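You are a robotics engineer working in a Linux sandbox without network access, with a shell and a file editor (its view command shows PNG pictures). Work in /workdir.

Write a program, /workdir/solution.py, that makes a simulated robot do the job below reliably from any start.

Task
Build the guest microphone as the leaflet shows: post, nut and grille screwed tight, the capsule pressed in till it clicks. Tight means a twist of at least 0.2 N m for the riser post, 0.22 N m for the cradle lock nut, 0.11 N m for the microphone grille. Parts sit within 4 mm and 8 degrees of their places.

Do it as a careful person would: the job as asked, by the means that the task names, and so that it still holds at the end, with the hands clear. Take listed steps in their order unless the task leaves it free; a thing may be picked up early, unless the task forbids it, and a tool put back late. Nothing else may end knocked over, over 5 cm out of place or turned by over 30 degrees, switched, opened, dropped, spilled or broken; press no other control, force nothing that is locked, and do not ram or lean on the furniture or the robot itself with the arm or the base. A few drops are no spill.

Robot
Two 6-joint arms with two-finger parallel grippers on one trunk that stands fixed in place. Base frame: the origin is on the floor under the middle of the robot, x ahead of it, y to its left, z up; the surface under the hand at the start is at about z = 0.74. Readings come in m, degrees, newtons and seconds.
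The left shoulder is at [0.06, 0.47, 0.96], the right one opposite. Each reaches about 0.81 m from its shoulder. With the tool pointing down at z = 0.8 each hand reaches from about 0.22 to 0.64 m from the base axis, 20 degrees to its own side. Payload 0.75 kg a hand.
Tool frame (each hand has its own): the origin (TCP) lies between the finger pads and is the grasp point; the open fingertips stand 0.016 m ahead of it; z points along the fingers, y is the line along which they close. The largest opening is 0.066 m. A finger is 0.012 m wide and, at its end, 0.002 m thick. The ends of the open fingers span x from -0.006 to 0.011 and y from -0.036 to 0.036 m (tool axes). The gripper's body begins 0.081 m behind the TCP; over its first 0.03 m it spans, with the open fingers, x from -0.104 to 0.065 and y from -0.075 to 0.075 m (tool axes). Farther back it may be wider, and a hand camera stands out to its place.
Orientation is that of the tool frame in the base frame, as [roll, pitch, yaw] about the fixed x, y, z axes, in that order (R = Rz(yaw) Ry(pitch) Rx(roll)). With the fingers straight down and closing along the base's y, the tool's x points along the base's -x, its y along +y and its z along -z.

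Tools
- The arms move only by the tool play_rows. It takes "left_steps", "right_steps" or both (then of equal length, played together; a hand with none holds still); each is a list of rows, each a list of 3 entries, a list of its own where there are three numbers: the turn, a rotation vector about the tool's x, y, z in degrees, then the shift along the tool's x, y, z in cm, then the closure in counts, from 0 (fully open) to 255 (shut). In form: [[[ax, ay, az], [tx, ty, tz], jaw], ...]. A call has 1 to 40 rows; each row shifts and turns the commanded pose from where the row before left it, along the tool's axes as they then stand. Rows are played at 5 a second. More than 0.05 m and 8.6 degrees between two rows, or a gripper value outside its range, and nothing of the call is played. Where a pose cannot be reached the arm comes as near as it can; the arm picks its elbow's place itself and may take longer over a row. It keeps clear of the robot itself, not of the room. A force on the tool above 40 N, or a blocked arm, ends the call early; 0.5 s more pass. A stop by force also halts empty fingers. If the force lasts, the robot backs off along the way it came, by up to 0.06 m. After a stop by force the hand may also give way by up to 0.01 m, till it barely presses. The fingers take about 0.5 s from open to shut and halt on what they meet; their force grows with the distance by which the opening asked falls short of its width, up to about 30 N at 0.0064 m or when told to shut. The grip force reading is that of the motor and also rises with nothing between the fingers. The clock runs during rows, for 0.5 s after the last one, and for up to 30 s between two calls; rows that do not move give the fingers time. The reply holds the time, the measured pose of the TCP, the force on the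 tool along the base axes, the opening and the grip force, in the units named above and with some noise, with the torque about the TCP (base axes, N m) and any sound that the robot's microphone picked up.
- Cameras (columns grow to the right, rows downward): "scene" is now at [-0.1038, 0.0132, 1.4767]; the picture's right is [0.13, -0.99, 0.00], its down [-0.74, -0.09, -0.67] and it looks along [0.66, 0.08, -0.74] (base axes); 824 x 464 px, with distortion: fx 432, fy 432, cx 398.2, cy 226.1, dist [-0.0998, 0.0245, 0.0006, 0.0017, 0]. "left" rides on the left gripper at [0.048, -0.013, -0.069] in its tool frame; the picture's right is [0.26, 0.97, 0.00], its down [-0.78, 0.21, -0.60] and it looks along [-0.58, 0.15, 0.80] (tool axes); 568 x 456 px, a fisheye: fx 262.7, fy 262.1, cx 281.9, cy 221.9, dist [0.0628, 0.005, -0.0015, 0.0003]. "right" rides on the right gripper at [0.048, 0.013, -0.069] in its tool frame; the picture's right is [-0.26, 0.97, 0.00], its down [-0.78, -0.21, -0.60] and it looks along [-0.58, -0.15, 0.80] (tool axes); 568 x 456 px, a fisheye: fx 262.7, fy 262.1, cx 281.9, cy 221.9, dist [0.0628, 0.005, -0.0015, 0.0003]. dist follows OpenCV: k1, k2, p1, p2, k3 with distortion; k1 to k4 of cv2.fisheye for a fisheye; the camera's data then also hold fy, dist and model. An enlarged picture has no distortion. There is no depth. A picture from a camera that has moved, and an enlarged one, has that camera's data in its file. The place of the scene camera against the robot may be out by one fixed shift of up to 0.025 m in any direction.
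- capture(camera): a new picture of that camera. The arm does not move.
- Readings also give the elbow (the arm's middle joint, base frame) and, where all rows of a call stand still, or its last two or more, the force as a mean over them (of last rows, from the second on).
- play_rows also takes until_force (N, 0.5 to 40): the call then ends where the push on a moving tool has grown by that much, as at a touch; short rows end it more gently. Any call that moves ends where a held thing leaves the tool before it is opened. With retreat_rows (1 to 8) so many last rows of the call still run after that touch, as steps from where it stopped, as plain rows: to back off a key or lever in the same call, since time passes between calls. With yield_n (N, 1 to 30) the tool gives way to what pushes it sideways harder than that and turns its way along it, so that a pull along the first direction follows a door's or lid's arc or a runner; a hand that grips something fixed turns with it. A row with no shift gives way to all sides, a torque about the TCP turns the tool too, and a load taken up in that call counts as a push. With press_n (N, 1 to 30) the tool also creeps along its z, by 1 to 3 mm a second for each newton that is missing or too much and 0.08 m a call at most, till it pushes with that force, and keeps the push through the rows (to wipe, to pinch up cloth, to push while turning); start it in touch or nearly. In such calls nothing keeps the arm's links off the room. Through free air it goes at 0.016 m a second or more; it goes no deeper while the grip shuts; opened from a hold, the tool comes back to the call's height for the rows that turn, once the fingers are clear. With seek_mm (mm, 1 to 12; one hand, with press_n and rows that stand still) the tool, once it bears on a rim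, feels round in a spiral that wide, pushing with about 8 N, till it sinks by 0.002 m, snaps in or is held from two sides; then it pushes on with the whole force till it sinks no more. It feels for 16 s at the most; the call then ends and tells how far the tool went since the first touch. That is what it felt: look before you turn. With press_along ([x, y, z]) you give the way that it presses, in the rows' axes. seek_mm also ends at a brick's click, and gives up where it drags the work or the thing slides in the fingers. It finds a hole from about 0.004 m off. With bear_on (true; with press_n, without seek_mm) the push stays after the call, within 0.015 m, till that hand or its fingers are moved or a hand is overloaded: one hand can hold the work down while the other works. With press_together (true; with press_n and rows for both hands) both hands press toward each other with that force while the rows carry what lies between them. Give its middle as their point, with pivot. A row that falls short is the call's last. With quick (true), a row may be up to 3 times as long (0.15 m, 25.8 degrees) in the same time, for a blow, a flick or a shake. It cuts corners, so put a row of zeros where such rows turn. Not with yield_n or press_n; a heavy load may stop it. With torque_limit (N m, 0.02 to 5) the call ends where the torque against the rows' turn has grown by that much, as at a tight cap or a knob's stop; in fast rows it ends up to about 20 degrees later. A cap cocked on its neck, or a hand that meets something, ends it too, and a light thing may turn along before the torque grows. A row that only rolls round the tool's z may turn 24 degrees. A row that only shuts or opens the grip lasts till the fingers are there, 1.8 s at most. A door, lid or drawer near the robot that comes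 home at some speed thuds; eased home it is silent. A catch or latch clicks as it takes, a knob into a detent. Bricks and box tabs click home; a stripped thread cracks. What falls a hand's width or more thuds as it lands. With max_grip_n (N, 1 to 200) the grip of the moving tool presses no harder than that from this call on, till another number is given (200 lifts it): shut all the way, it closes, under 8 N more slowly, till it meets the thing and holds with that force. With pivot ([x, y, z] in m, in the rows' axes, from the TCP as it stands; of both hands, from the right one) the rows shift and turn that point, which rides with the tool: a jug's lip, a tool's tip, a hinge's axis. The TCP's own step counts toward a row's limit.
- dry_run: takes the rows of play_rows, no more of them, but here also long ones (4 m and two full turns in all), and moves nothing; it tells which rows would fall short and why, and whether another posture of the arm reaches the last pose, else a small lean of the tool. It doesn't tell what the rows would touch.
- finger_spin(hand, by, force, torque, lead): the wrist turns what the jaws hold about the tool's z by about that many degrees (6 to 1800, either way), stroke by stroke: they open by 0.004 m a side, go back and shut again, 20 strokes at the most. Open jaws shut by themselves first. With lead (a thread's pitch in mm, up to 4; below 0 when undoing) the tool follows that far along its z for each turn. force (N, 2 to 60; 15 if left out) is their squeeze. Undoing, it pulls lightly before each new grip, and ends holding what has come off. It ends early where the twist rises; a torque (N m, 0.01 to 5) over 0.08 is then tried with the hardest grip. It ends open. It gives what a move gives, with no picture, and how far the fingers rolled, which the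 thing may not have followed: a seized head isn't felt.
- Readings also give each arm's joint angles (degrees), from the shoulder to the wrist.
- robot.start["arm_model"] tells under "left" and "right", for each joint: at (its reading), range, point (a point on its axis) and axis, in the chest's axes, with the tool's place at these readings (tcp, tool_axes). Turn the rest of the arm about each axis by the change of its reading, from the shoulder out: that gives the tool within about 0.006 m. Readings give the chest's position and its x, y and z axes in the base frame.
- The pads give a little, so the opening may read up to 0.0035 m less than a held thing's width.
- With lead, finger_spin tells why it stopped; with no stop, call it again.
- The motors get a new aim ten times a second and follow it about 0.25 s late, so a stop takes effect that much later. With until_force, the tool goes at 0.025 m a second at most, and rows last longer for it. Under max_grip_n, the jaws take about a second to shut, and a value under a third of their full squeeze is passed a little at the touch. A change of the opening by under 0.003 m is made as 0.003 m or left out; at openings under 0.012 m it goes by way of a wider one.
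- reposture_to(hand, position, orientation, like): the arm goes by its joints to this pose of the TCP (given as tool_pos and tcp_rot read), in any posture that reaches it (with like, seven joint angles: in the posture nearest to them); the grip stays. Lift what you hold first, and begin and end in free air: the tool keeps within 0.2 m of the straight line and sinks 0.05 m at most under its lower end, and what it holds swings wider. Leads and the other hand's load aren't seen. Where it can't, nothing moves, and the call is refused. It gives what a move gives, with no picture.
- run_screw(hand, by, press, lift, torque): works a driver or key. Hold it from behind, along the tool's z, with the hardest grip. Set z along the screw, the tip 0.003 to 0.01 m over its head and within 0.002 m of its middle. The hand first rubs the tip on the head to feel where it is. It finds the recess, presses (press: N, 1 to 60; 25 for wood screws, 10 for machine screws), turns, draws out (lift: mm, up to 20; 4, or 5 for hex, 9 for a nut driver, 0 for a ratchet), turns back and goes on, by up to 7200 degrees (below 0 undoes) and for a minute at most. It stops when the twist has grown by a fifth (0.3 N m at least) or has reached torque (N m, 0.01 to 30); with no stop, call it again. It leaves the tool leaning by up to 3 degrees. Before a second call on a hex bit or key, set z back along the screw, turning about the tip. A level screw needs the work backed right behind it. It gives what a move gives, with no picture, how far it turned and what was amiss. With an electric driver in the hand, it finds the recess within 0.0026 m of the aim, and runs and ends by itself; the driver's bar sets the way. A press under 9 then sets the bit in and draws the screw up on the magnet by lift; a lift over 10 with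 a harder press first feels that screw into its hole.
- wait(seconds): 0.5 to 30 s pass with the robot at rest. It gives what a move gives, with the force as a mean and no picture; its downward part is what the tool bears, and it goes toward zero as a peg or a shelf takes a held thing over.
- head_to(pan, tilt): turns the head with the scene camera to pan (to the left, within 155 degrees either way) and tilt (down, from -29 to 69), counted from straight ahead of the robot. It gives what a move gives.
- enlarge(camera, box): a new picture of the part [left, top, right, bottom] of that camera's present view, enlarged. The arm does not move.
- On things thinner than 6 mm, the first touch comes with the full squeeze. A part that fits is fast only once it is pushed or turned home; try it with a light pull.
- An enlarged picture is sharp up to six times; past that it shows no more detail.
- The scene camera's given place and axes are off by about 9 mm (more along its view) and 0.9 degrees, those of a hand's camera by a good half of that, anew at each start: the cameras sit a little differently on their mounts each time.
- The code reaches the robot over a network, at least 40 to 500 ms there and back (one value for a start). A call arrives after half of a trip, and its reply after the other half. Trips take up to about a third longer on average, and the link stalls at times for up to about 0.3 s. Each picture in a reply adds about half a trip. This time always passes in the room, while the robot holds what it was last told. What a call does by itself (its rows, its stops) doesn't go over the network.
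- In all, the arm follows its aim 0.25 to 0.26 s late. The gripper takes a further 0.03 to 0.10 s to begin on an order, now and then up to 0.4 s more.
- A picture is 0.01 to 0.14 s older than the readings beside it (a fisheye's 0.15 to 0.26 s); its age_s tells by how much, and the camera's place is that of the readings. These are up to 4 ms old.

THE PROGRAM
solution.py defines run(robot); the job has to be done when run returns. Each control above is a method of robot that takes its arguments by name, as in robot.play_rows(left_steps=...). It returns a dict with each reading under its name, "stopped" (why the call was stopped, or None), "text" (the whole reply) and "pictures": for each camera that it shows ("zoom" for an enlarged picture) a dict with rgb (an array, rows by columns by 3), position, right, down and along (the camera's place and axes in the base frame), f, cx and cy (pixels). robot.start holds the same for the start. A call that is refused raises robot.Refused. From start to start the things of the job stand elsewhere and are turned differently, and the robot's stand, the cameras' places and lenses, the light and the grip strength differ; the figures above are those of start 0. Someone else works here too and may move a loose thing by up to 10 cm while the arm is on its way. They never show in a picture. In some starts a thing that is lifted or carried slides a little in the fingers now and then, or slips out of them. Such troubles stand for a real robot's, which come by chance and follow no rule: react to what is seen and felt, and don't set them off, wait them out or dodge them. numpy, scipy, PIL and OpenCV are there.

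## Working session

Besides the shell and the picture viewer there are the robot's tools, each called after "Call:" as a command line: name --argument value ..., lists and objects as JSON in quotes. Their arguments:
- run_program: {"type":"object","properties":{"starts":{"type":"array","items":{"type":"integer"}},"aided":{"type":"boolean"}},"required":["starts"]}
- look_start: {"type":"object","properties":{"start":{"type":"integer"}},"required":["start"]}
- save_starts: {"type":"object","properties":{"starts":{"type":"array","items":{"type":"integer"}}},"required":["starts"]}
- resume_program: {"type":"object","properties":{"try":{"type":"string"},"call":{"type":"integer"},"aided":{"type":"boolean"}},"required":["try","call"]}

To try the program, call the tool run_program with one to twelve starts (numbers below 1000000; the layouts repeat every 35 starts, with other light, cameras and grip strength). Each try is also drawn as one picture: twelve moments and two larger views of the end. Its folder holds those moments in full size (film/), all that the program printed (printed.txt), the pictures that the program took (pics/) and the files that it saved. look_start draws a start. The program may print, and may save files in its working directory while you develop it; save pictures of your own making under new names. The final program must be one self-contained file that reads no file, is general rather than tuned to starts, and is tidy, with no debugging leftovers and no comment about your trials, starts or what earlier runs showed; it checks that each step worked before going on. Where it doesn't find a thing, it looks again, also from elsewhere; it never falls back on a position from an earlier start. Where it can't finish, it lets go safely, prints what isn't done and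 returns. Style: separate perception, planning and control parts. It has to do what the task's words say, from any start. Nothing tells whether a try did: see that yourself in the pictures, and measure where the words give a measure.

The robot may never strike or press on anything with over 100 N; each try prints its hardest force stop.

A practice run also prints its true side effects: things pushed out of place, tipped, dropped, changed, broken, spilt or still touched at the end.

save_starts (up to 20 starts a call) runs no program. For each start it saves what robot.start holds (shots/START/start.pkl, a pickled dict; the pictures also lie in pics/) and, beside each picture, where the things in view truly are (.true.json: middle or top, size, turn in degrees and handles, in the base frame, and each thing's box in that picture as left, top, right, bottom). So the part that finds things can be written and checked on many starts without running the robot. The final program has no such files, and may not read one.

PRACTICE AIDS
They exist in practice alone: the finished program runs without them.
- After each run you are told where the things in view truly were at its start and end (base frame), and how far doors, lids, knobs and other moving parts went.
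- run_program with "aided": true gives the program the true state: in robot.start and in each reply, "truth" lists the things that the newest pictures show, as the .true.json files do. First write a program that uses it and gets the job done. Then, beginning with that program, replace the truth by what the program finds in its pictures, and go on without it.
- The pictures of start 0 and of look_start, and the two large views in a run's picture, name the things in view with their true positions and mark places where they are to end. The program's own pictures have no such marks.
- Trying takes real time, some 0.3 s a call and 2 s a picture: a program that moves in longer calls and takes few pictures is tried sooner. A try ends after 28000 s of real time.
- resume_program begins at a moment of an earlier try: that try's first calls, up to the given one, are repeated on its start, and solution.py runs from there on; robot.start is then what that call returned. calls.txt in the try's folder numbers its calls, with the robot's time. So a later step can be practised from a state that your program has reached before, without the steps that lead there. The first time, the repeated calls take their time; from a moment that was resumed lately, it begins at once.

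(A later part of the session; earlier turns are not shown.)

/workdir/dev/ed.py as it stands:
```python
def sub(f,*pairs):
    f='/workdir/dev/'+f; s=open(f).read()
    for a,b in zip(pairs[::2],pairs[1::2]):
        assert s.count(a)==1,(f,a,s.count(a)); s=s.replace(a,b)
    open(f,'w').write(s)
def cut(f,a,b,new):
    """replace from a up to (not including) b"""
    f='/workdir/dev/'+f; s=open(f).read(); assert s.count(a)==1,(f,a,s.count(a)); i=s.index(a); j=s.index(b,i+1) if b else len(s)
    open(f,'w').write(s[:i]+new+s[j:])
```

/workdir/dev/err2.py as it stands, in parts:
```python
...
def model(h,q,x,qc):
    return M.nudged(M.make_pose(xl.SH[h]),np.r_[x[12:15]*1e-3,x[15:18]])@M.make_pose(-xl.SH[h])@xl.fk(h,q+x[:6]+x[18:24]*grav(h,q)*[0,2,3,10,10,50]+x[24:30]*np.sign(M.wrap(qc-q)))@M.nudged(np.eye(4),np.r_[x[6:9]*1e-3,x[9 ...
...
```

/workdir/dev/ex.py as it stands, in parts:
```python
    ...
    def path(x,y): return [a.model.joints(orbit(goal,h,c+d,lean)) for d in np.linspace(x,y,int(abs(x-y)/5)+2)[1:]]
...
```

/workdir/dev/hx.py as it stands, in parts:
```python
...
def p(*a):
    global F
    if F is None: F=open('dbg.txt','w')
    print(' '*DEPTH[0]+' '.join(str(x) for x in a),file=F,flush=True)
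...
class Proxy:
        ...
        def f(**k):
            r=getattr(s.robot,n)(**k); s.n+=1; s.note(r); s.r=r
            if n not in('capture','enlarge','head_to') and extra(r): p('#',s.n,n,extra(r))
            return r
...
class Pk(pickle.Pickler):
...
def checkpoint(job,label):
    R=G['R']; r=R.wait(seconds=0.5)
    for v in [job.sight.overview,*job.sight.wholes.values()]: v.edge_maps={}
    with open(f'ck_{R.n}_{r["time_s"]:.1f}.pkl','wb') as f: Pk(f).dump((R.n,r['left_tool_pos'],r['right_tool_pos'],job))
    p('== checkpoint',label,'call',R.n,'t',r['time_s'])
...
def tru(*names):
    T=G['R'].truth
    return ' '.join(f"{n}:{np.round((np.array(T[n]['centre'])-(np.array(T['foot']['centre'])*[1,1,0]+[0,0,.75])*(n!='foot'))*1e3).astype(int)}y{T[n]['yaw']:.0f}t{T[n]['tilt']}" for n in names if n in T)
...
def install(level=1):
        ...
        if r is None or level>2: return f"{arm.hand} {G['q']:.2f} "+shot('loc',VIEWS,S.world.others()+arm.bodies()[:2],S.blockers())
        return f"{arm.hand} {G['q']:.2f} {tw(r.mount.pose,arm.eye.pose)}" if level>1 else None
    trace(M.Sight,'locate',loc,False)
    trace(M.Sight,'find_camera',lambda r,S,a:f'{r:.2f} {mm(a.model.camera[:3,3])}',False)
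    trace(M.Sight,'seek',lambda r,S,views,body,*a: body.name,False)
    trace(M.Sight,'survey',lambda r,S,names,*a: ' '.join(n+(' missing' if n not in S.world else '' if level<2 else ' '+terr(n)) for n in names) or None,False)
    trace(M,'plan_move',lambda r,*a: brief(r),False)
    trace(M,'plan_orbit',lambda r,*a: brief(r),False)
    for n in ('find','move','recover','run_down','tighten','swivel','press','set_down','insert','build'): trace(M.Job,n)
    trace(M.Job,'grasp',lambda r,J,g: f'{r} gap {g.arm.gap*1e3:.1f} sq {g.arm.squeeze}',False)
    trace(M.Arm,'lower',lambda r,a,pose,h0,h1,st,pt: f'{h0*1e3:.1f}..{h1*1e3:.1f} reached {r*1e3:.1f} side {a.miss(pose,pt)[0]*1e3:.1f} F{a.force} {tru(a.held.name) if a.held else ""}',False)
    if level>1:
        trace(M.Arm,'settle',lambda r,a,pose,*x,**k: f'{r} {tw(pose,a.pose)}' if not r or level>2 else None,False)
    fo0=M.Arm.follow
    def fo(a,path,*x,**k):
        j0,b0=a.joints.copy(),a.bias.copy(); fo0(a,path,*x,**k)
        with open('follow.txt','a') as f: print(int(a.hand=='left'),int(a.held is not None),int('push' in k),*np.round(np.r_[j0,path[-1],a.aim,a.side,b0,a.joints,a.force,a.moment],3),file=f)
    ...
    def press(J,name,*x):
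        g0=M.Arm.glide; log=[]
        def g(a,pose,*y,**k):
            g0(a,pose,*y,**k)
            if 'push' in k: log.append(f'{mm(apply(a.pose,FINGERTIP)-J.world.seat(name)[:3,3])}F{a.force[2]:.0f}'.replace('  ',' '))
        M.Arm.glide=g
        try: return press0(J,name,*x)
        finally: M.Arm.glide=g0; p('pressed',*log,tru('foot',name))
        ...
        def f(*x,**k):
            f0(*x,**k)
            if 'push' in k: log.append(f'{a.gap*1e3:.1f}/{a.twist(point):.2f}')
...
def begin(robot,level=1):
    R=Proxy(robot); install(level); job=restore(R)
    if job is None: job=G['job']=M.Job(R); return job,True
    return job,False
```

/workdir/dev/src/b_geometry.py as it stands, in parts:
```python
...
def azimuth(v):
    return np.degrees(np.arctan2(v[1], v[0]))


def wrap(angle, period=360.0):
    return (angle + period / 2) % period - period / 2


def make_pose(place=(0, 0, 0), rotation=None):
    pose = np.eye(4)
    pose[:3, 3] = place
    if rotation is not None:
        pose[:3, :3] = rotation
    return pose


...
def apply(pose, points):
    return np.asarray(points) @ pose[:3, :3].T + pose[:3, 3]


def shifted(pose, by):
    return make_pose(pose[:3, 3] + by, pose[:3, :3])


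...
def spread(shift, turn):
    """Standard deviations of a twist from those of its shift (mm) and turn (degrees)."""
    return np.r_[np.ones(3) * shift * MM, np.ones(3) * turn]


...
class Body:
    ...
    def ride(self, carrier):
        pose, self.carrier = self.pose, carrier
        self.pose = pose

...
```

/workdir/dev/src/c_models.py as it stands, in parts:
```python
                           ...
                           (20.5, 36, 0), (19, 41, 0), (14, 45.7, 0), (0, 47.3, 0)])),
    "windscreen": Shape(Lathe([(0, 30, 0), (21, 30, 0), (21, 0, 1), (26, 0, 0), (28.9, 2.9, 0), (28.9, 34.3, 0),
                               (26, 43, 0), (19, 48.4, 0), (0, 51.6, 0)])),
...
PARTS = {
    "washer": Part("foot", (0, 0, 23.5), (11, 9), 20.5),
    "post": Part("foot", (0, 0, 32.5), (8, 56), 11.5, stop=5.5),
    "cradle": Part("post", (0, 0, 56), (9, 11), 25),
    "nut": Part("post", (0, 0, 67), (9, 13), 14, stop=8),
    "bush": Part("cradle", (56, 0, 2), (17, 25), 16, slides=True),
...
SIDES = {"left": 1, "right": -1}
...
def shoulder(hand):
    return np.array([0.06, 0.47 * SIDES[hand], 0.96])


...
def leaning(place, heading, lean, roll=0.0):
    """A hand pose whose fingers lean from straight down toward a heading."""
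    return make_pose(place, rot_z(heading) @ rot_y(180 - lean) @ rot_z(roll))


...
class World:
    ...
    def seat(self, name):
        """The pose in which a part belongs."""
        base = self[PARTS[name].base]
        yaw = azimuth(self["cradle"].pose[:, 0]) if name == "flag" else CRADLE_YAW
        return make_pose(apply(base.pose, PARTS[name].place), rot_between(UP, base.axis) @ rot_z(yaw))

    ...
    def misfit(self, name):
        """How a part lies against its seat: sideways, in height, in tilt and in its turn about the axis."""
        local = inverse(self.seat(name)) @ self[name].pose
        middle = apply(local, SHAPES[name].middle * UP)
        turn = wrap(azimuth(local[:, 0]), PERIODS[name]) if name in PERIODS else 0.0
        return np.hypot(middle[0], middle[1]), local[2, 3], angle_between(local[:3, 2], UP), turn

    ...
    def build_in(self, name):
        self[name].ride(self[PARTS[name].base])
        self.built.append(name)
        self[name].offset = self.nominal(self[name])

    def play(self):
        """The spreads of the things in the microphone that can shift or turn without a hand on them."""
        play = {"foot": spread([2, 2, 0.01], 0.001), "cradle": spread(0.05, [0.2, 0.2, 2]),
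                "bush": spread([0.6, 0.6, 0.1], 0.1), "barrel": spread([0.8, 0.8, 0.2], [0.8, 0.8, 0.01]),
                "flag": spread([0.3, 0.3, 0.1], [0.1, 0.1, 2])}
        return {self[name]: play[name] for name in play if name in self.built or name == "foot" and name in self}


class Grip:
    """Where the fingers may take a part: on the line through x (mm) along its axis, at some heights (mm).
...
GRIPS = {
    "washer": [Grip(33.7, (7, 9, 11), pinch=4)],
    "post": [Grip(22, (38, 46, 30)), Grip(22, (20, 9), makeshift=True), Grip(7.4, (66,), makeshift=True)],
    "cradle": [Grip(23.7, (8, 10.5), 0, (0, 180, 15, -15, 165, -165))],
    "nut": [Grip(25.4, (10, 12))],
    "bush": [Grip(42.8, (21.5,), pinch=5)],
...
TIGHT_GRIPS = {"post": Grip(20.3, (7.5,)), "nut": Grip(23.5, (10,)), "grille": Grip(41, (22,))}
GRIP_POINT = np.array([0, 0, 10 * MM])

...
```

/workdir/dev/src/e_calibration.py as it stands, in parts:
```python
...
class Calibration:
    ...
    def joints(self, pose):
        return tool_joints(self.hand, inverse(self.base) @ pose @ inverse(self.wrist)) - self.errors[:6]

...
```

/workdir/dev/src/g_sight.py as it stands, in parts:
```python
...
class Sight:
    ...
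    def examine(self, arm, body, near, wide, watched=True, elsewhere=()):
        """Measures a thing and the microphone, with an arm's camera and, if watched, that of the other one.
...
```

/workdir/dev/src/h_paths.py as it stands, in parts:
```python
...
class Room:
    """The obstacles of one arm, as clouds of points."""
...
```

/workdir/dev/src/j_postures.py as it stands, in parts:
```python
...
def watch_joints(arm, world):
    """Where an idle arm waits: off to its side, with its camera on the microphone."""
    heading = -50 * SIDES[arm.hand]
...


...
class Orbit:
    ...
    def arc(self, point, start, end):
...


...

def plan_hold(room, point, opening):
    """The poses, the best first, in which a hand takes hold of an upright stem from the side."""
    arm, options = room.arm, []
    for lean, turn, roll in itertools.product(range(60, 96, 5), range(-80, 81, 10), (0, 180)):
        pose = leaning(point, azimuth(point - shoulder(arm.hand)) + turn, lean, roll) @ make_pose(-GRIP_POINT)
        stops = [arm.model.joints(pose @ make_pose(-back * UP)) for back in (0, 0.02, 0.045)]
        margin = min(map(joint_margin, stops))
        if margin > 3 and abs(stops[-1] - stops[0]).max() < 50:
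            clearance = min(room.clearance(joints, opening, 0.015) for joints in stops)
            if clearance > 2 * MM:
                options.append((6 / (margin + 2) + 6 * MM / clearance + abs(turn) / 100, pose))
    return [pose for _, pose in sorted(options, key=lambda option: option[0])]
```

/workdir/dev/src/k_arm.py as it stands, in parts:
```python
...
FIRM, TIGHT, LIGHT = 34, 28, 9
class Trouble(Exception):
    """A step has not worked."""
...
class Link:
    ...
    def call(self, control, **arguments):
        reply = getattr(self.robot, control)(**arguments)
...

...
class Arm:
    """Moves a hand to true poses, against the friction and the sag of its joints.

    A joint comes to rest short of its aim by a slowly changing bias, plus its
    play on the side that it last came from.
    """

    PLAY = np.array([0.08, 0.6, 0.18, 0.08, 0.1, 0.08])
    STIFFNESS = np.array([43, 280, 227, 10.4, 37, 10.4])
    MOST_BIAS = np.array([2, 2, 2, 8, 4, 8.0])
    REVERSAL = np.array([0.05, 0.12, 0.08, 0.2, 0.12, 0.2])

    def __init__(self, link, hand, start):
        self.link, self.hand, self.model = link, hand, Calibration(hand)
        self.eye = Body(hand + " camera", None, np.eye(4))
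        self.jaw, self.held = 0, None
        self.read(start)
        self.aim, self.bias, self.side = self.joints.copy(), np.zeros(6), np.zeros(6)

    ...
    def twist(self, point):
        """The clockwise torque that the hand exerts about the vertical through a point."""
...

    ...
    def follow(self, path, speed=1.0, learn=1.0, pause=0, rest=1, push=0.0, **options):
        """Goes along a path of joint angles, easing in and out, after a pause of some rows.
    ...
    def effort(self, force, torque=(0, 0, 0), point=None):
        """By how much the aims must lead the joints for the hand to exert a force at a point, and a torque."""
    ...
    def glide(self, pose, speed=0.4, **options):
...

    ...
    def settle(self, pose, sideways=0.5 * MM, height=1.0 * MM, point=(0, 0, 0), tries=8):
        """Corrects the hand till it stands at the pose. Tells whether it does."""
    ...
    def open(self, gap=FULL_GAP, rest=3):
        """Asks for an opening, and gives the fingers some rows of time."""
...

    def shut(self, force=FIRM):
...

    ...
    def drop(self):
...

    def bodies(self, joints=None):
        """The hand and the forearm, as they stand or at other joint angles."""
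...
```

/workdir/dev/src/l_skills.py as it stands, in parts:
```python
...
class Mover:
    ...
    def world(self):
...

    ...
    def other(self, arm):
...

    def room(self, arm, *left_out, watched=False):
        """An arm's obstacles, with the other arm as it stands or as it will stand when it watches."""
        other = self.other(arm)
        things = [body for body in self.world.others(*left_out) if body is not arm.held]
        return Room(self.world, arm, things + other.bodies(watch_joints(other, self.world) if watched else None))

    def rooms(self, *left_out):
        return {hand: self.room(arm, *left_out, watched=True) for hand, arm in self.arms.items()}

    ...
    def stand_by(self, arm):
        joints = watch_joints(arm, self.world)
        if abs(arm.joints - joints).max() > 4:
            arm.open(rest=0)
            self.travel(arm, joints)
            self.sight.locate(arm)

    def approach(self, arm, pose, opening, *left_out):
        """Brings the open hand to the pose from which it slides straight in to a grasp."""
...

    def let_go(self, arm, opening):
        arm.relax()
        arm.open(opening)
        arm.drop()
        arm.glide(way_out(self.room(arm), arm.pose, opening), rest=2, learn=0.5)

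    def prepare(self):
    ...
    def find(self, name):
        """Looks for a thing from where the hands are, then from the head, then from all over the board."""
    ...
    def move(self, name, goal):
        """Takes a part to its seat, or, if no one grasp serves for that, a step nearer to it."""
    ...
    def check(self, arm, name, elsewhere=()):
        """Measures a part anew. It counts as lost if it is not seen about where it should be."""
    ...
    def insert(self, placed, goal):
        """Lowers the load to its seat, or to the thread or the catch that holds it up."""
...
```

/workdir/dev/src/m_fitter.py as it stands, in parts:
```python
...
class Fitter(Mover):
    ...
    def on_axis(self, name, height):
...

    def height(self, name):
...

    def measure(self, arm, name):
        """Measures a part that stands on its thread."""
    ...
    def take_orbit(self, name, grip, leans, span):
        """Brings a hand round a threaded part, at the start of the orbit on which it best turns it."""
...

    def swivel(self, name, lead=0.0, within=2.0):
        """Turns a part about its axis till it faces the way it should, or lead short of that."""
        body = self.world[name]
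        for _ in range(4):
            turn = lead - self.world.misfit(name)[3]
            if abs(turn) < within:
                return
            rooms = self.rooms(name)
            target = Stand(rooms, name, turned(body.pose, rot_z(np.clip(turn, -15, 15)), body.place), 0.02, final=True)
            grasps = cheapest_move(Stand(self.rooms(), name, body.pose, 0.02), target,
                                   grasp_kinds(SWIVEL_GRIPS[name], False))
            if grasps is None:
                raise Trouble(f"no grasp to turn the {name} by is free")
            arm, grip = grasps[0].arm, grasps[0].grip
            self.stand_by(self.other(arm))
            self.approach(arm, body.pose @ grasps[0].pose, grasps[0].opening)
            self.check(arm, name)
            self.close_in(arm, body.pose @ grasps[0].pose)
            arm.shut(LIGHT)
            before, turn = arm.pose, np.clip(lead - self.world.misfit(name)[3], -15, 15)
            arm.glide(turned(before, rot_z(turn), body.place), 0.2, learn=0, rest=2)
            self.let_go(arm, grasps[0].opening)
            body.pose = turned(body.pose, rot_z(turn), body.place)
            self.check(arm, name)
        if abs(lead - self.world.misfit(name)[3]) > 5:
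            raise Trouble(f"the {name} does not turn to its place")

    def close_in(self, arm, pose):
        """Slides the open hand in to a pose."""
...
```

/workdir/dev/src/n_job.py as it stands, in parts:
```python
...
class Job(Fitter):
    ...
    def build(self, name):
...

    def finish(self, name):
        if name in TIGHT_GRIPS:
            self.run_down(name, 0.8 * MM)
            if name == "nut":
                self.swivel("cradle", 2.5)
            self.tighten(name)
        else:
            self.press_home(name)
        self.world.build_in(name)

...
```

```bash
cd /workdir/dev; export OPENBLAS_NUM_THREADS=1; python - <<'E'
from ed import *
cut('src/j_postures.py','def plan_hold(',None,'''def plan_hold(rooms, point, opening):
    """The arm and the hand pose that best take hold of an upright stem from the side."""
    options = []
    for room, lean, turn, roll in itertools.product(rooms, range(60, 96, 5), range(-80, 81, 10), (0, 180)):
        pose = leaning(point, azimuth(point - shoulder(room.arm.hand)) + turn, lean, roll) @ make_pose(-GRIP_POINT)
        stops = [room.arm.model.joints(pose @ make_pose(-back * UP)) for back in (0, 0.02, 0.045)]
        margin = min(map(joint_margin, stops))
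        if margin > 3 and abs(stops[-1] - stops[0]).max() < 50:
            clearance = min(room.clearance(joints, opening, 0.015) for joints in stops)
            if clearance > 1.5 * MM:
                options.append((6 / (margin + 2) + 6 * MM / clearance - SIDES[room.arm.hand] * -turn / 150, room.arm, pose))
    if not options:
        raise Trouble("no hand has room to hold the barrel")
    return min(options, key=lambda option: option[0])[1:]
'''.replace("- SIDES[room.arm.hand] * -turn / 150","+ SIDES[room.arm.hand] * turn / 200"))
sub('src/c_models.py','GRIP_POINT = np','''TAIL_GRIP = Grip(24.4, (8,))
GRIP_POINT = np''')
sub('src/k_arm.py','        self.jaw, self.held = 0, None\n','        self.jaw, self.held, self.steadying = 0, None, False\n','''    PLAY = np''','''    steadying = False
    PLAY = np''')
sub('src/l_skills.py','''        return Room(self.world, arm, things + other.bodies(watch_joints(other, self.world) if watched else None))''',
'''        joints = watch_joints(other, self.world) if watched and not other.steadying else None
        return Room(self.world, arm, things + other.bodies(joints))''',
'''for hand, arm in self.arms.items()}''','''for hand, arm in self.arms.items() if not arm.steadying}''',
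'''        if abs(arm.joints - joints).max() > 4:
''','''        if abs(arm.joints - joints).max() > 4 and not arm.steadying:
''','''        arm.drop()
        arm.glide(way_out''','''        arm.drop()
        arm.steadying = False
        arm.glide(way_out''')
sub('src/m_fitter.py','''    def swivel(self''','''    def hold_barrel(self):
        """Takes the barrel by its tail, so that it cannot turn along. Returns the arm that holds it."""
        barrel, tail, opening = self.world["barrel"], TAIL_GRIP.heights[0] * UP, TAIL_GRIP.width + 12 * MM
        planned = apply(barrel.pose, tail)
        arm, pose = plan_hold(self.rooms("barrel").values(), planned, opening)
        self.stand_by(self.other(arm))
        self.approach(arm, pose, opening)
        self.sight.examine(arm, barrel, self.world.play()[barrel], spread(1, 1))
        self.close_in(arm, shifted(pose, apply(barrel.pose, tail) - planned))
        arm.shut(TIGHT)
        if abs(arm.gap - TAIL_GRIP.width) > 3.5 * MM:
            raise Trouble("the fingers have not closed on the barrel")
        arm.steadying = True
        return arm

    def swivel(self''')
sub('src/n_job.py','''    def finish(self, name):
''','''    def finish(self, name):
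        self.world[name].ride(self.world[PARTS[name].base])
''')
sub('hx.py',"'insert','build')","'insert','build','hold_barrel')")
E
cat > ../solution.py <<'E'
import sys; sys.path.insert(0,'/workdir/dev')
from hx import *
def step(f):
    try: return f()
    except Exception: p(traceback.format_exc()[-500:])
def run(robot):
    job,fresh=begin(robot,2); R=G['R']; W=job.world
    try:
        job.link.call('wait',seconds=.5)
        for n in ('bush','barrel','flag','ring'):
            job.build(n)
        checkpoint(job,n)
        n='capsule'
        for i in range(4):
            step(lambda:job.move(n,lambda:W.seat(n))); p(tru('barrel',n))
            if n not in W: job.find(n)
            if W.misfit(n)[0]<.01: break
        checkpoint(job,n)
        job.press(n,np.array([0,0,.029]),0,27); p(tru('barrel',n))
        W.build_in(n); checkpoint(job,n)
        n='grille'
        for i in range(4):
            step(lambda:job.move(n,lambda:W.seat(n))); p(tru('barrel',n))
            if n not in W: job.find(n)
            if W.misfit(n)[0]<.01: break
        W[n].ride(W['barrel']); checkpoint(job,n)
        h=job.hold_barrel(); p('held',h.gap,h.force,h.moment,tru('foot','cradle','barrel',n))
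        grip=GRIPS[n][0]
        orbit=job.take_orbit(n,grip,(35,40,45,50,55,60,65),90); a=orbit.arm; op=grip.width+.01
        def hw(pt): return (h.moment+np.cross(h.pose[:3,3]-pt,h.force))[2]
        T=R.truth; rel=lambda:(T[n]['yaw']-T['barrel']['yaw'])
        stall=0
        for k in range(30):
            pt=job.on_axis(n,grip.heights[0]+job.height(n))
            a.settle(orbit.pose(pt,orbit.first),1.2*MM,1.5*MM,GRIP_POINT,3)
            a.shut(LIGHT); r0=rel(); g0=a.gap; t0=a.twist(pt)
            a.follow(orbit.arc(pt,orbit.first,orbit.last),.8,learn=0,push=a.effort(-2*UP))
            d=wrap(rel()-r0); p('stroke',k,f'{d:.0f} gap {g0*1e3:.1f}/{a.gap*1e3:.1f} tw {t0:.2f}/{a.twist(pt):.2f} h {hw(pt):.2f} F{a.force}',tru('barrel',n))
            a.open(op); a.follow(orbit.arc(pt,orbit.last,orbit.first),learn=.7,rest=2)
            stall+=abs(d)<.5*orbit.span
            if k%3==2 or stall: job.measure(a,n)
            if stall>1 or stall and k>3: break
        checkpoint(job,'rundown')
        for force in (14,20,28):
            pt=job.on_axis(n,grip.heights[0]+job.height(n))
            a.settle(orbit.pose(pt,orbit.first),.8*MM,1.2*MM,GRIP_POINT,3); a.shut(force); log=[]
            hs=np.linspace(orbit.first,orbit.last,int(orbit.span/6)+1)[:9]
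            for s,e in zip(hs,hs[1:]):
                a.follow(orbit.arc(pt,s,e),.5,learn=0,push=a.effort(-2*UP),rest=1)
                log.append(f"{a.gap*1e3:.1f}/{a.twist(pt):.2f}/{hw(pt):.2f}/{rel():.0f}/{T['barrel']['yaw']:.0f}")
            p('tug',force,*log); p(tru('foot','post','cradle','nut','barrel','flag',n))
            a.open(op); a.follow(orbit.arc(pt,hs[-1],orbit.first),learn=.7,rest=2); job.measure(a,n)
        job.let_go(a,op); job.let_go(h,.0364); W.build_in(n)
        p(tru('foot','post','cradle','nut','barrel','flag',n)); checkpoint(job,'tight')
        step(lambda:job.check(a,'flag')); step(lambda:job.swivel('flag')); p(tru('cradle','barrel','flag'))
        n='windscreen'; PARTS[n].slides=True
        for i in range(4):
            step(lambda:job.move(n,lambda:W.seat(n))); p(tru('grille',n))
            if n not in W: job.find(n)
            if W.misfit(n)[0]<.01: break
        checkpoint(job,n)
        job.press(n,np.array([0,0,.0516]),0,15); p(tru('grille',n))
    except Exception: p(traceback.format_exc()[-600:])
E
```

```text
(no output)
```

Call:
resume_program --try "035_start1" --call 583 --aided true

```text
start 1: the program ran to its end; ended at 2082 s after 641 calls; force stops 0; side effects: none; picture: runs/041_start1/film.png
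truly, at the start (base frame, m): red damping washer middle [0.437, 0.155, 0.754], turned -72.0 degrees; grey shock cradle middle [0.385, 0.301, 0.759], turned -90.0 degrees; red cradle bush middle [0.575, 0.292, 0.762], turned -12.0 degrees; microphone barrel middle [0.505, -0.136, 0.809], turned -90.0 degrees; teal station flag middle [0.351, -0.199, 0.766], turned 57.0 degrees; yellow marker ring middle [0.358, -0.409, 0.755], turned -116.0 degrees; foam windscreen middle [0.644, 0.12, 0.772], turned -108.0 degrees; riser post middle [0.573, 0.202, 0.761], turned -12.0 degrees; cradle lock nut middle [0.453, 0.212, 0.756], turned -151.0 degrees; microphone capsule middle [0.396, -0.055, 0.762], turned -3.0 degrees; microphone grille middle [0.481, -0.363, 0.774], turned -2.0 degrees; beige parts board middle [0.465, -0.015, 0.76], turned -90.0 degrees; cast microphone foot middle [0.505, -0.015, 0.772], turned -90.0 degrees
truly, at the end (base frame, m): red damping washer middle [0.503, -0.014, 0.778], turned -11.0 degrees; grey shock cradle middle [0.502, -0.018, 0.848], turned -93.0 degrees; red cradle bush middle [0.499, -0.069, 0.853], turned -26.0 degrees; microphone barrel middle [0.499, -0.068, 0.87], turned -98.0 degrees; teal station flag middle [0.499, -0.067, 0.889], turned 176.0 degrees; yellow marker ring middle [0.499, -0.068, 0.91], turned 145.0 degrees; foam windscreen middle [0.5, -0.067, 0.957], turned 176.0 degrees; riser post middle [0.502, -0.014, 0.823], turned 57.0 degrees; cradle lock nut middle [0.502, -0.014, 0.856], turned 129.0 degrees; microphone grille middle [0.499, -0.068, 0.943], turned -39.0 degrees; cast microphone foot middle [0.502, -0.014, 0.772], turned -92.0 degrees; beige parts board middle [0.465, -0.014, 0.76], turned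 -90.0 degrees
```

```bash
cd /workdir; W=260 dev/log | grep -v "settle False" | sed -n '/checkpoint ring/,$p' | cut -c1-330
```

```text
== checkpoint ring call 287 t 1431.8
move capsule [287 t1432]
 plan_move <right capsule final=False lean 55 cam -0.8 h21.0 c1.3 [  35   43  104   98   42 -131]> <right capsule final=True lean 36 cam 0.6 h21.0 c0.9 [ 35  29  77  31  49 123]>
  examine o021 capsule 0.79 err [-1  0  0] tilt 90/90 yaw -3  eye ['r[0.1 0.1]']
 grasp True gap 21.4 sq 32.9
 # 295 play_rows ['stopped in row 5 (right hand): the held thing left the tool; the commanded pose is now the measured one']
 !! Slip the capsule left the right hand
^^^^^^^^^^^^^^^^^^^^^^^^^^^^^^^^^^^^^^^^^^^^
  File "/workdir/dev/hx.py", line 133, in fo
    j0,b0=a.joints.copy(),a.bias.copy(); fo0(a,path,*x,**k)
                                         ~~~^^^^^^^^^^^^^^^
  File "/workdir/dev/src/k_arm.py", line 131, in follow
    self.play(aims, rest, **options)
    ~~~~~~~~~^^^^^^^^^^^^^^^^^^^^^^^
  File "/workdir/dev/src/k_arm.py", line 101, in play
    raise Slip(f"the {self.held.name} left the {self.hand} hand")
M.Slip: the capsule left the right hand

barrel:[ -6 -55 120]y-70t1 capsule:[-106  -42   12]y-2t90
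move capsule [295 t1450]
 plan_move <right capsule final=False lean 65 cam -0.9 h24.0 c0.7 [  33   42  107  106   52 -140]> <right capsule final=True lean 25 cam 0.4 h24.0 c0.8 [  49   35   62  -18   64 -131]>
   seek cradle
   seek capsule
  examine o022 capsule 0.05 err [18  2 88] tilt 80/90 yaw -2  eye ['r[0.3 0.1]', 'l[0.6 0. ]']
  !! Trouble the capsule is not where it was thought to be
^^^^
  File "/workdir/dev/src/l_skills.py", line 121, in move
    if self.grasp(taken):
       ~~~~~~~~~~^^^^^^^
  File "/workdir/dev/hx.py", line 88, in g
    try: r=f(*a,**k)
           ~^^^^^^^^
  File "/workdir/dev/src/l_skills.py", line 158, in grasp
    self.check(arm, body.name)
    ~~~~~~~~~~^^^^^^^^^^^^^^^^
  File "/workdir/dev/src/l_skills.py", line 149, in check
    raise Trouble(f"the {name} is not where it was thought to be")
M.Trouble: the capsule is not where it was thought to be

barrel:[ -6 -55 120]y-70t1 capsule:[-106  -42   12]y-2t90
find capsule [298 t1452]
 locate left 0.71 [-0.3 -0.3 -0.1  0.  -0.   0.1]
 locate right 0.55 [-0.1  0.  -0.4 -0.  -0.  -0.1]
 survey capsule err [ 0  0 -1] tilt 90/90 yaw -2
move capsule [300 t1452]
 plan_move <right capsule final=False lean 55 cam -0.8 h21.0 c1.3 [  35   44  103   95   44 -130]> <right capsule final=True lean 35 cam 0.6 h21.0 c0.9 [ 35  30  74  29  52 125]>
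  examine o023 capsule 0.83 err [ 0 -1  0] tilt 90/90 yaw -2  eye ['r[0.2 0.1]']
 grasp True gap 21.4 sq 32.7
 insert <right capsule final=True lean 35 cam 0.6 h21.0 c0.9 [ 35  30  74  29  52 125]> [307 t1465]
  examine o024 capsule 0.79 err [ 1 -2  0] tilt 2/0 yaw -110 misfit s2.9 h18.3 t2.1 y0.0 eye ['r[0.5 0. ]', 'l[0.3 0. ]']
  lower 11.3..1.3 reached 3.0 side 0.9 F[ 0.1 -0.4  1.5] capsule:[ -7 -56 188]y-110t2
  lower 1.3..1.3 reached 3.0 side 0.9 F[ 0.1 -0.4  1.5] capsule:[ -7 -56 188]y-110t2
  lower 3.0..0.0 reached 2.6 side 1.1 F[ 0.1 -0.2  1.2] capsule:[ -6 -56 188]y-110t2
  seek capsule
 examine o025 capsule 0.73 err [ 1 -1  1] tilt 2/1 yaw -110 misfit s0.6 h1.5 t1.3 y0.0 eye ['r[0.3 0. ]', 'l[0.2 0.1]']
barrel:[ -5 -55 120]y-69t1 capsule:[ -7 -56 186]y-110t1
== checkpoint capsule call 329 t 1496.0
press capsule 0 27 [329 t1496]
 examine o026 capsule 0.75 err [ 0 -1  1] tilt 1/1 yaw -110 misfit s0.5 h1.6 t1.0 y0.0 eye ['r[0.4 0.1]', 'l[0.4 0.1]']
 # 342 play_rows ['heard: snap']
 examine o027 capsule 0.74 err [ 0 -1  0] tilt 2/1 yaw -110 misfit s0.4 h0.2 t1.6 y0.0 eye ['r[0.3 0.1]', 'l[0.6 0.1]']
pressed [-1.1 0.3 30. ]F2 [-1.4 0. 29.9]F0 [-1.2 -0.3 29.6]F3 [-0.9 -0.2 29.6]F8 [-1.5 -0.5 29.4]F12 [-1.5 -0.4 29.3]F12 [-1.9 -0.9 28.6]F14 [-1.3 -0.3 28.1]F17 [-1.2 -0.1 28. ]F19 [-1.2 -0.3 27.9]F22 [-1.7 -0.4 27.8]F24 [-2. -0.3 27.6]F24 foot:[502 -15 772]y-
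barrel:[ -6 -55 120]y-69t1 capsule:[ -7 -55 185]y-110t1
== checkpoint capsule call 352 t 1527.4
move grille [352 t1527]
 plan_move <right grille final=False lean 55 cam 0.8 h22.0 c0.9 [ -7  35 123  97  48  28]> <right grille final=True lean 56 cam 0.8 h22.0 c0.5 [28 32 82 64 52 83]>
  examine o028 grille 0.77 err [0 0 0] tilt 0/0 yaw -2  eye ['r[0.2 0. ]']
 grasp True gap 39.8 sq 32.7
 insert <right grille final=True lean 56 cam 0.8 h22.0 c0.5 [28 32 82 64 53 83]> [361 t1545]
  examine o029 grille 0.79 err [ 0 -1  1] tilt 0/0 yaw 27 misfit s3.6 h38.4 t1.0 y0.0 eye ['r[0.3 0.1]', 'l[0.3 0. ]']
  lower 12.2..2.2 reached 9.5 side 1.2 F[-1.4 -1.7  6.7] grille:[ -6 -55 203]y27t1
  lower 12.2..2.2 reached 9.6 side 1.8 F[-0.6 -0.9  5.5] grille:[ -6 -55 203]y27t1
  lower 12.2..2.2 reached 9.5 side 1.5 F[ 0.1 -0.8  4.9] grille:[ -6 -57 203]y27t1
  examine o030 grille 0.79 err [ 1 -1  1] tilt 1/1 yaw 27 misfit s0.9 h43.4 t0.6 y0.0 eye ['r[0.4 0. ]', 'l[0.7 0. ]']
  lower 12.2..2.2 reached 10.2 side 1.7 F[-0.4 -0.9  3.9] grille:[ -5 -55 203]y27t1
  lower 12.2..2.2 reached 4.9 side 0.9 F[ 0.2 -0.4  0.5] grille:[ -6 -55 198]y28t1
  lower 2.2..2.2 reached 4.9 side 0.9 F[ 0.2 -0.4  0.5] grille:[ -6 -55 198]y28t1
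  lower 4.0..1.0 reached 3.6 side 0.5 F[0.2 0.1 3.1] grille:[ -6 -55 196]y27t1
 examine o031 grille 0.71 err [ 1 -1  0] tilt 1/1 yaw 27 misfit s0.1 h3.2 t0.2 y0.0 eye ['r[0.3 0. ]', 'l[0.6 0.1]']
barrel:[ -5 -56 120]y-69t1 grille:[ -6 -56 196]y27t1
== checkpoint grille call 426 t 1621.2
hold_barrel [426 t1621]
  seek barrel
 examine o032 barrel 0.69 err [ 1 -1  0] tilt 1/1 yaw -69 misfit s0.8 h-0.5 t0.7 y0.0 eye ['r[0.7 0.1]', 'l[0.4 0.1]']
held 0.024 [-1.7 -1.1  1.8] [-0.14 -0.02  0.01] foot:[502 -14 772]y-92t0 cradle:[ 0 -5 98]y-93t0 barrel:[ -3 -56 120]y-68t1 grille:[ -5 -57 196]y28t1
plan_orbit <orbit left lean 50 -12..-92>
examine o033 grille 0.78 err [0 0 0] tilt 1/1 yaw 28 misfit s0.6 h3.0 t0.4 y0.0 eye ['l[0.1 0. ]', 'r[0.8 0.1]']
stroke 0 -75 gap 40.6/40.1 tw -0.02/0.05 h 0.02 F[-4.4  5.2 -4.3] barrel:[ -3 -55 120]y-67t0 grille:[ -3 -55 196]y-45t0
stroke 1 -79 gap 40.3/40.6 tw -0.03/0.00 h 0.00 F[-4.9  4.4 -0.7] barrel:[ -2 -55 120]y-66t0 grille:[ -3 -54 196]y-124t0
stroke 2 -72 gap 40.1/39.6 tw 0.06/0.10 h 0.01 F[-6.8  6.6 -1. ] barrel:[ -2 -55 120]y-65t1 grille:[ -2 -56 196]y165t1
examine o034 grille 0.71 err [0 0 0] tilt 1/1 yaw 165 misfit s1.1 h2.4 t0.4 y0.0 eye ['l[0.1 0.1]', 'r[0.8 0.1]']
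stroke 3 -80 gap 40.3/40.6 tw 0.06/-0.01 h 0.01 F[-4.3  3.7 -1. ] barrel:[ -2 -55 120]y-65t0 grille:[ -2 -54 195]y85t0
stroke 4 -71 gap 40.1/39.4 tw -0.03/0.01 h -0.02 F[-5.3  4.7  0. ] barrel:[ -2 -55 120]y-64t0 grille:[ -2 -55 195]y15t0
stroke 5 -80 gap 40.3/40.6 tw -0.02/0.06 h 0.03 F[-5.   4.8 -1. ] barrel:[ -2 -54 120]y-64t0 grille:[ -3 -54 195]y-65t0
examine o035 grille 0.71 err [1 0 0] tilt 1/0 yaw -65 misfit s0.9 h1.9 t0.5 y0.0 eye ['l[0.1 0.1]', 'r[1.1 0.1]']
stroke 6 -71 gap 40.8/40.3 tw 0.02/-0.02 h -0.03 F[-6.1  4.4  0. ] barrel:[ -2 -55 120]y-64t0 grille:[ -1 -55 195]y-136t0
stroke 7 -78 gap 40.3/40.6 tw -0.07/0.04 h 0.03 F[-4.6  5.5 -1.2] barrel:[ -2 -54 120]y-64t1 grille:[ -2 -53 195]y146t1
stroke 8 -71 gap 40.3/39.6 tw -0.05/0.04 h -0.01 F[-5.   5.7 -2.4] barrel:[ -2 -55 120]y-64t1 grille:[ -1 -55 194]y75t1
examine o036 grille 0.73 err [0 1 0] tilt 0/0 yaw 75 misfit s1.0 h1.2 t0.3 y0.0 eye ['l[0.1 0.1]', 'r[1.  0.1]']
stroke 9 -79 gap 40.3/40.3 tw -0.04/-0.01 h -0.01 F[-4.7  4.1 -0.1] barrel:[ -2 -54 120]y-64t0 grille:[ -2 -54 194]y-4t0
stroke 10 -70 gap 40.1/39.4 tw -0.00/0.02 h 0.02 F[-5.5  4.2 -0.9] barrel:[ -2 -55 120]y-64t1 grille:[ -1 -55 194]y-74t1
stroke 11 -85 gap 40.8/40.3 tw -0.04/0.05 h -0.02 F[-5.3  4.7 -0.2] barrel:[ -2 -55 120]y-64t0 grille:[ -2 -55 194]y-159t0
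examine o037 grille 0.71 err [0 1 1] tilt 0/0 yaw -159 misfit s1.2 h0.4 t0.6 y0.0 eye ['l[0.7 0. ]', 'r[0.9 0.1]']
stroke 12 -78 gap 40.6/40.6 tw 0.00/0.09 h 0.03 F[-3.7  2.4  0.2] barrel:[ -2 -55 120]y-64t1 grille:[ -1 -55 193]y123t1
stroke 13 -78 gap 39.4/39.4 tw -0.01/-0.02 h 0.04 F[-5.4  5.3  0.3] barrel:[ -2 -55 120]y-64t1 grille:[ -2 -54 193]y45t1
stroke 14 -50 gap 40.3/40.3 tw 0.04/0.22 h -0.16 F[-5.6  4.8  0.5] barrel:[ -2 -55 120]y-64t1 grille:[  0 -56 193]y-5t1
examine o038 grille 0.71 err [1 1 0] tilt 1/0 yaw -5 misfit s1.1 h-0.0 t0.7 y0.0 eye ['l[0.2 0. ]', 'r[0.8 0.1]']
stroke 15 -1 gap 40.3/40.3 tw -0.13/0.21 h -0.09 F[-6.1  5.6 -0.1] barrel:[ -1 -55 120]y-65t1 grille:[ -1 -55 193]y-6t1
examine o039 grille 0.71 err [0 1 0] tilt 1/0 yaw -6 misfit s1.2 h-0.1 t0.4 y0.0 eye ['l[0.1 0. ]', 'r[0.7 0.1]']
== checkpoint rundown call 536 t 1864.5
tug 14 39.6/0.04/-0.08/59/-65 39.1/0.20/-0.23/59/-65 39.6/0.29/-0.28/59/-66 40.3/0.23/-0.23/58/-66 40.1/0.11/-0.11/59/-67 39.4/-0.01/-0.01/59/-67 39.1/0.09/-0.10/59/-67 39.4/0.25/-0.22/59/-67
foot:[502 -14 772]y-92t0 post:[ 0  0 73]y58t0 cradle:[ 0 -4 98]y-92t0 nut:[  0   0 106]y131t0 barrel:[ -2 -55 120]y-67t0 flag:[ -2 -55 139]y176t0 grille:[ -1 -54 193]y-8t0
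examine o040 grille 0.71 err [0 1 0] tilt 1/0 yaw -8 misfit s1.1 h0.0 t0.4 y0.0 eye ['l[0.1 0.1]', 'r[0.8 0.1]']
tug 20 39.6/0.06/-0.05/59/-67 39.1/0.10/-0.20/59/-67 39.6/0.32/-0.30/58/-67 40.3/0.30/-0.25/59/-68 40.3/0.18/-0.16/59/-68 39.6/-0.05/-0.06/59/-68 39.1/0.11/-0.21/59/-68 39.1/0.25/-0.25/59/-70
foot:[502 -14 772]y-92t0 post:[ 0  0 73]y59t0 cradle:[ 0 -4 98]y-91t0 nut:[  0   0 106]y131t0 barrel:[ -1 -55 120]y-70t1 flag:[ -1 -55 139]y173t1 grille:[ -1 -54 193]y-11t1
examine o041 grille 0.72 err [0 1 1] tilt 1/1 yaw -11 misfit s1.0 h0.2 t0.5 y0.0 eye ['l[0.2 0. ]', 'r[0.9 0.1]']
tug 28 39.8/0.19/-0.23/58/-70 39.1/0.13/-0.19/58/-70 38.9/0.25/-0.23/59/-72 38.9/0.16/-0.15/59/-78 38.9/0.19/-0.24/59/-84 38.9/0.26/-0.29/59/-89 39.1/0.25/-0.25/59/-94 39.1/0.20/-0.16/58/-100
foot:[502 -14 772]y-92t0 post:[ 0  0 73]y53t0 cradle:[ 0 -4 98]y-97t0 nut:[  0   0 106]y126t0 barrel:[ -7 -54 121]y-100t2 flag:[ -7 -53 140]y142t2 grille:[ -8 -51 193]y-42t2
 seek cradle
 seek grille
examine o042 grille 0.57 err [0 1 1] tilt 3/2 yaw -42 misfit s2.5 h1.0 t2.9 y0.0 eye ['l[0.3 0.1]', 'r[0.8 0.1]']
foot:[502 -14 772]y-92t0 post:[ 0  0 73]y54t0 cradle:[ 0 -4 98]y-96t0 nut:[  0   0 106]y127t0 barrel:[ -6 -54 120]y-101t0 flag:[ -6 -54 139]y142t0 grille:[ -6 -54 193]y-42t0
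== checkpoint tight call 591 t 1947.9
 seek flag
examine o043 flag 0.86 err [ 0  1 -1] tilt 1/0 yaw 142 misfit s0.4 h-0.6 t1.3 y-33.0 eye ['l[0.3 0. ]', 'r[0.2 0.1]']
swivel flag [593 t1948]
 locate left 0.73 [-0.2 -0.3  0.   0.   0.   0.1]
 examine o044 flag 0.85 err [0 0 0] tilt 0/0 yaw 142 misfit s0.6 h-0.2 t0.3 y-32.4 eye ['r[0.4 0.1]', 'l[0.3 0.1]']
 examine o045 flag 0.89 err [0 1 0] tilt 0/0 yaw 156 misfit s1.0 h-0.1 t0.3 y-18.3 eye ['r[0.4 0.1]', 'l[0.2 0. ]']
 examine o046 flag 0.89 err [1 0 0] tilt 0/0 yaw 156 misfit s0.9 h-0.1 t0.3 y-18.4 eye ['r[0.4 0.1]', 'l[0.2 0. ]']
 examine o047 flag 0.87 err [0 1 0] tilt 0/0 yaw 171 misfit s0.8 h-0.2 t0.4 y-3.8 eye ['r[0.4 0.1]', 'l[0.4 0.1]']
 examine o048 flag 0.88 err [0 1 0] tilt 0/0 yaw 171 misfit s0.7 h-0.2 t0.5 y-3.7 eye ['r[0.4 0.1]', 'l[0.4 0.1]']
 examine o049 flag 0.87 err [0 1 0] tilt 0/0 yaw 175 misfit s0.6 h-0.2 t0.4 y-0.6 eye ['r[0.2 0.1]', 'l[0.7 0. ]']
cradle:[ 0 -4 98]y-95t0 barrel:[ -5 -54 120]y-99t0 flag:[ -4 -54 139]y175t0
move windscreen [632 t2006]
 plan_move <left windscreen final=False lean 45 cam -0.7 h24.0 c1.6 [-35  57  63  42  23 -62]> <left windscreen final=True lean 55 cam -0.8 h24.0 c0.6 [-42  45  57 -51  41  62]>
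  locate right 0.74 [ 0.2  0.5 -0.  -0.  -0.  -0.1]
  examine o050 windscreen 0.86 err [0 1 0] tilt 9/14 yaw -108  eye ['l[0.2 0. ]', 'r[0.2 0. ]']
  # 645 play_rows ['stopped in row 2 (left hand): the held thing left the tool; the commanded pose is now the measured one']
 grasp True gap 54.2 sq 0.3
 insert <left windscreen final=True lean 55 cam -0.8 h24.0 c0.6 [-42  45  57 -51  41  62]> [647 t2028]
   seek windscreen
  examine o051 windscreen 0.59 err [1 1 0] tilt 4/4 yaw -176 misfit s4.8 h38.7 t4.1 y0.0 eye ['l[0.6 0.1]', 'r[0.3 0.1]']
   seek windscreen
  examine o052 windscreen 0.65 err [2 3 0] tilt 1/1 yaw -177 misfit s0.7 h55.5 t1.6 y0.0 eye ['l[0.3 0.1]', 'r[0.3 0.1]']
  seek windscreen
 examine o053 windscreen 0.81 err [0 1 1] tilt 1/0 yaw 177 misfit s0.4 h7.7 t0.9 y0.0 eye ['l[0.5 0. ]', 'r[0.7 0.1]']
grille:[ -5 -54 193]y-41t0 windscreen:[ -4 -54 206]y177t0
== checkpoint windscreen call 671 t 2058.0
press windscreen 0 15 [671 t2058]
 locate left 0.71 [-0.1 -1.4 -0.1  0.   0.   0. ]
 examine o054 windscreen 0.81 err [0 1 1] tilt 1/0 yaw 177 misfit s0.8 h7.4 t1.4 y0.0 eye ['r[0.6 0.1]', 'l[0.4 0. ]']
  seek windscreen
 examine o055 windscreen 0.81 err [0 0 0] tilt 2/1 yaw 176 misfit s1.1 h7.6 t1.9 y0.0 eye ['r[0.4 0.1]', 'l[0.4 0. ]']
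pressed [-0.5 1.1 59.7]F1 [-1.1 0.6 59.1]F2 [-2.2 0.2 58.1]F2 [-1.5 0.8 55.9]F5 [-1.4 0.1 54.2]F6 [-1.2 -0.2 53. ]F12 [-1.3 -0.6 52.6]F14 foot:[502 -14 772]y-92t0 windscreen:[ -2 -53 207]y176t1
grille:[ -3 -54 193]y-39t0 windscreen:[ -2 -53 207]y176t1
```

View /workdir/runs/041_start1/film.png

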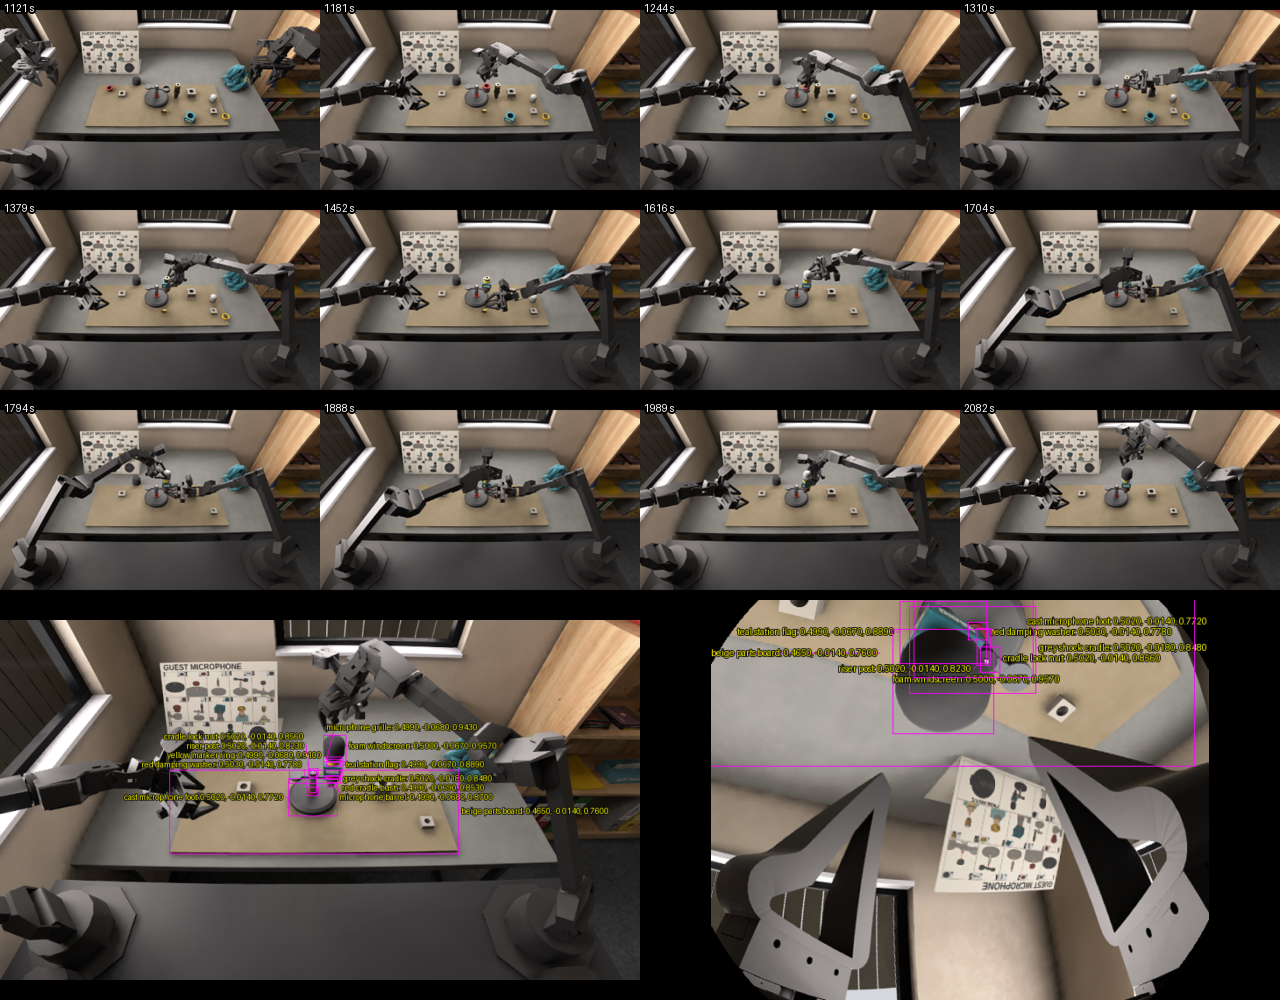

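```bash
cd /workdir; ls runs/041_start1 runs/041_start1/film | head -120 | tr '\n' ' '; ls dev dev/v start0/pics pics | tr '\n' ' '
```

```text
runs/041_start1: calls.txt ck_287_1431.8.pkl ck_329_1496.0.pkl ck_352_1527.4.pkl ck_426_1621.2.pkl ck_536_1864.5.pkl ck_591_1947.9.pkl ck_671_2058.0.pkl dbg.txt film film.png follow.txt o001_bush.jpg o002_bush.jpg o003_bush.jpg o004_bush.jpg o005_bush.jpg o006_bush.jpg o007_bush.jpg o008_bush.jpg o009_bush.jpg o010_bush.jpg o011_bush.jpg o012_barrel.jpg o013_barrel.jpg o014_barrel.jpg o015_flag.jpg o016_flag.jpg o017_flag.jpg o018_ring.jpg o019_ring.jpg o020_ring.jpg o021_capsule.jpg o022_capsule.jpg o023_capsule.jpg o024_capsule.jpg o025_capsule.jpg o026_capsule.jpg o027_capsule.jpg o028_grille.jpg o029_grille.jpg o030_grille.jpg o031_grille.jpg o032_barrel.jpg o033_grille.jpg o034_grille.jpg o035_grille.jpg o036_grille.jpg o037_grille.jpg o038_grille.jpg o039_grille.jpg o040_grille.jpg o041_grille.jpg o042_grille.jpg o043_flag.jpg o044_flag.jpg o045_flag.jpg o046_flag.jpg o047_flag.jpg o048_flag.jpg o049_flag.jpg o050_windscreen.jpg o051_windscreen.jpg o052_windscreen.jpg o053_windscreen.jpg o054_windscreen.jpg o055_windscreen.jpg pics printed.txt solution.py  runs/041_start1/film: 00_1121s.png 01_1181s.png 02_1244s.png 03_1310s.png 04_1379s.png 05_1452s.png 06_1616s.png 07_1704s.png 08_1794s.png 09_1888s.png 10_1989s.png 11_2082s.png dev: NOTES.md P.json __pycache__ ba0.py ba1.py ba_005_start1.pkl ba_005_start19.pkl ba_005_start4.pkl ba_006_start1.pkl ba_006_start18.pkl ba_006_start2.pkl dv.py ed.py err.pkl err.py err2.py ex.py f0.pkl f0.py f1.py f2.py hx.py log o1 o2 see shapes0.py show1.py src src_old t1.py t2.py t3.py t4.py t5.py t6.py t7.py t_hold.py v xl.py  dev/v: a.png b.png c.png m0.png m1.png  pics:  start0/pics: 000_left.json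 000_left.png 000_right.json 000_right.png 000_scene.json 000_scene.png 
```

```bash
cd /workdir; for r in runs/00[1-4]*; do echo $r $(ls $r/pics | grep png | tr '\n' ' ' | cut -c1-400); done; dev/see 041 2 53 55
```

```text
runs/002_start1 000_left.png 000_right.png 000_scene.png
runs/003_start1 000_left.png 000_right.png 000_scene.png 001_zoom.png 002_zoom.png 003_zoom.png 004_zoom.png 005_zoom.png 006_zoom.png 007_zoom.png 008_zoom.png 009_zoom.png 010_zoom.png
runs/004_start1 000_left.png 000_right.png 000_scene.png 004_left.png 006_left.png 008_left.png 011_left.png 013_left.png 016_left.png 018_left.png 021_left.png 023_left.png 025_left.png 028_left.png
```

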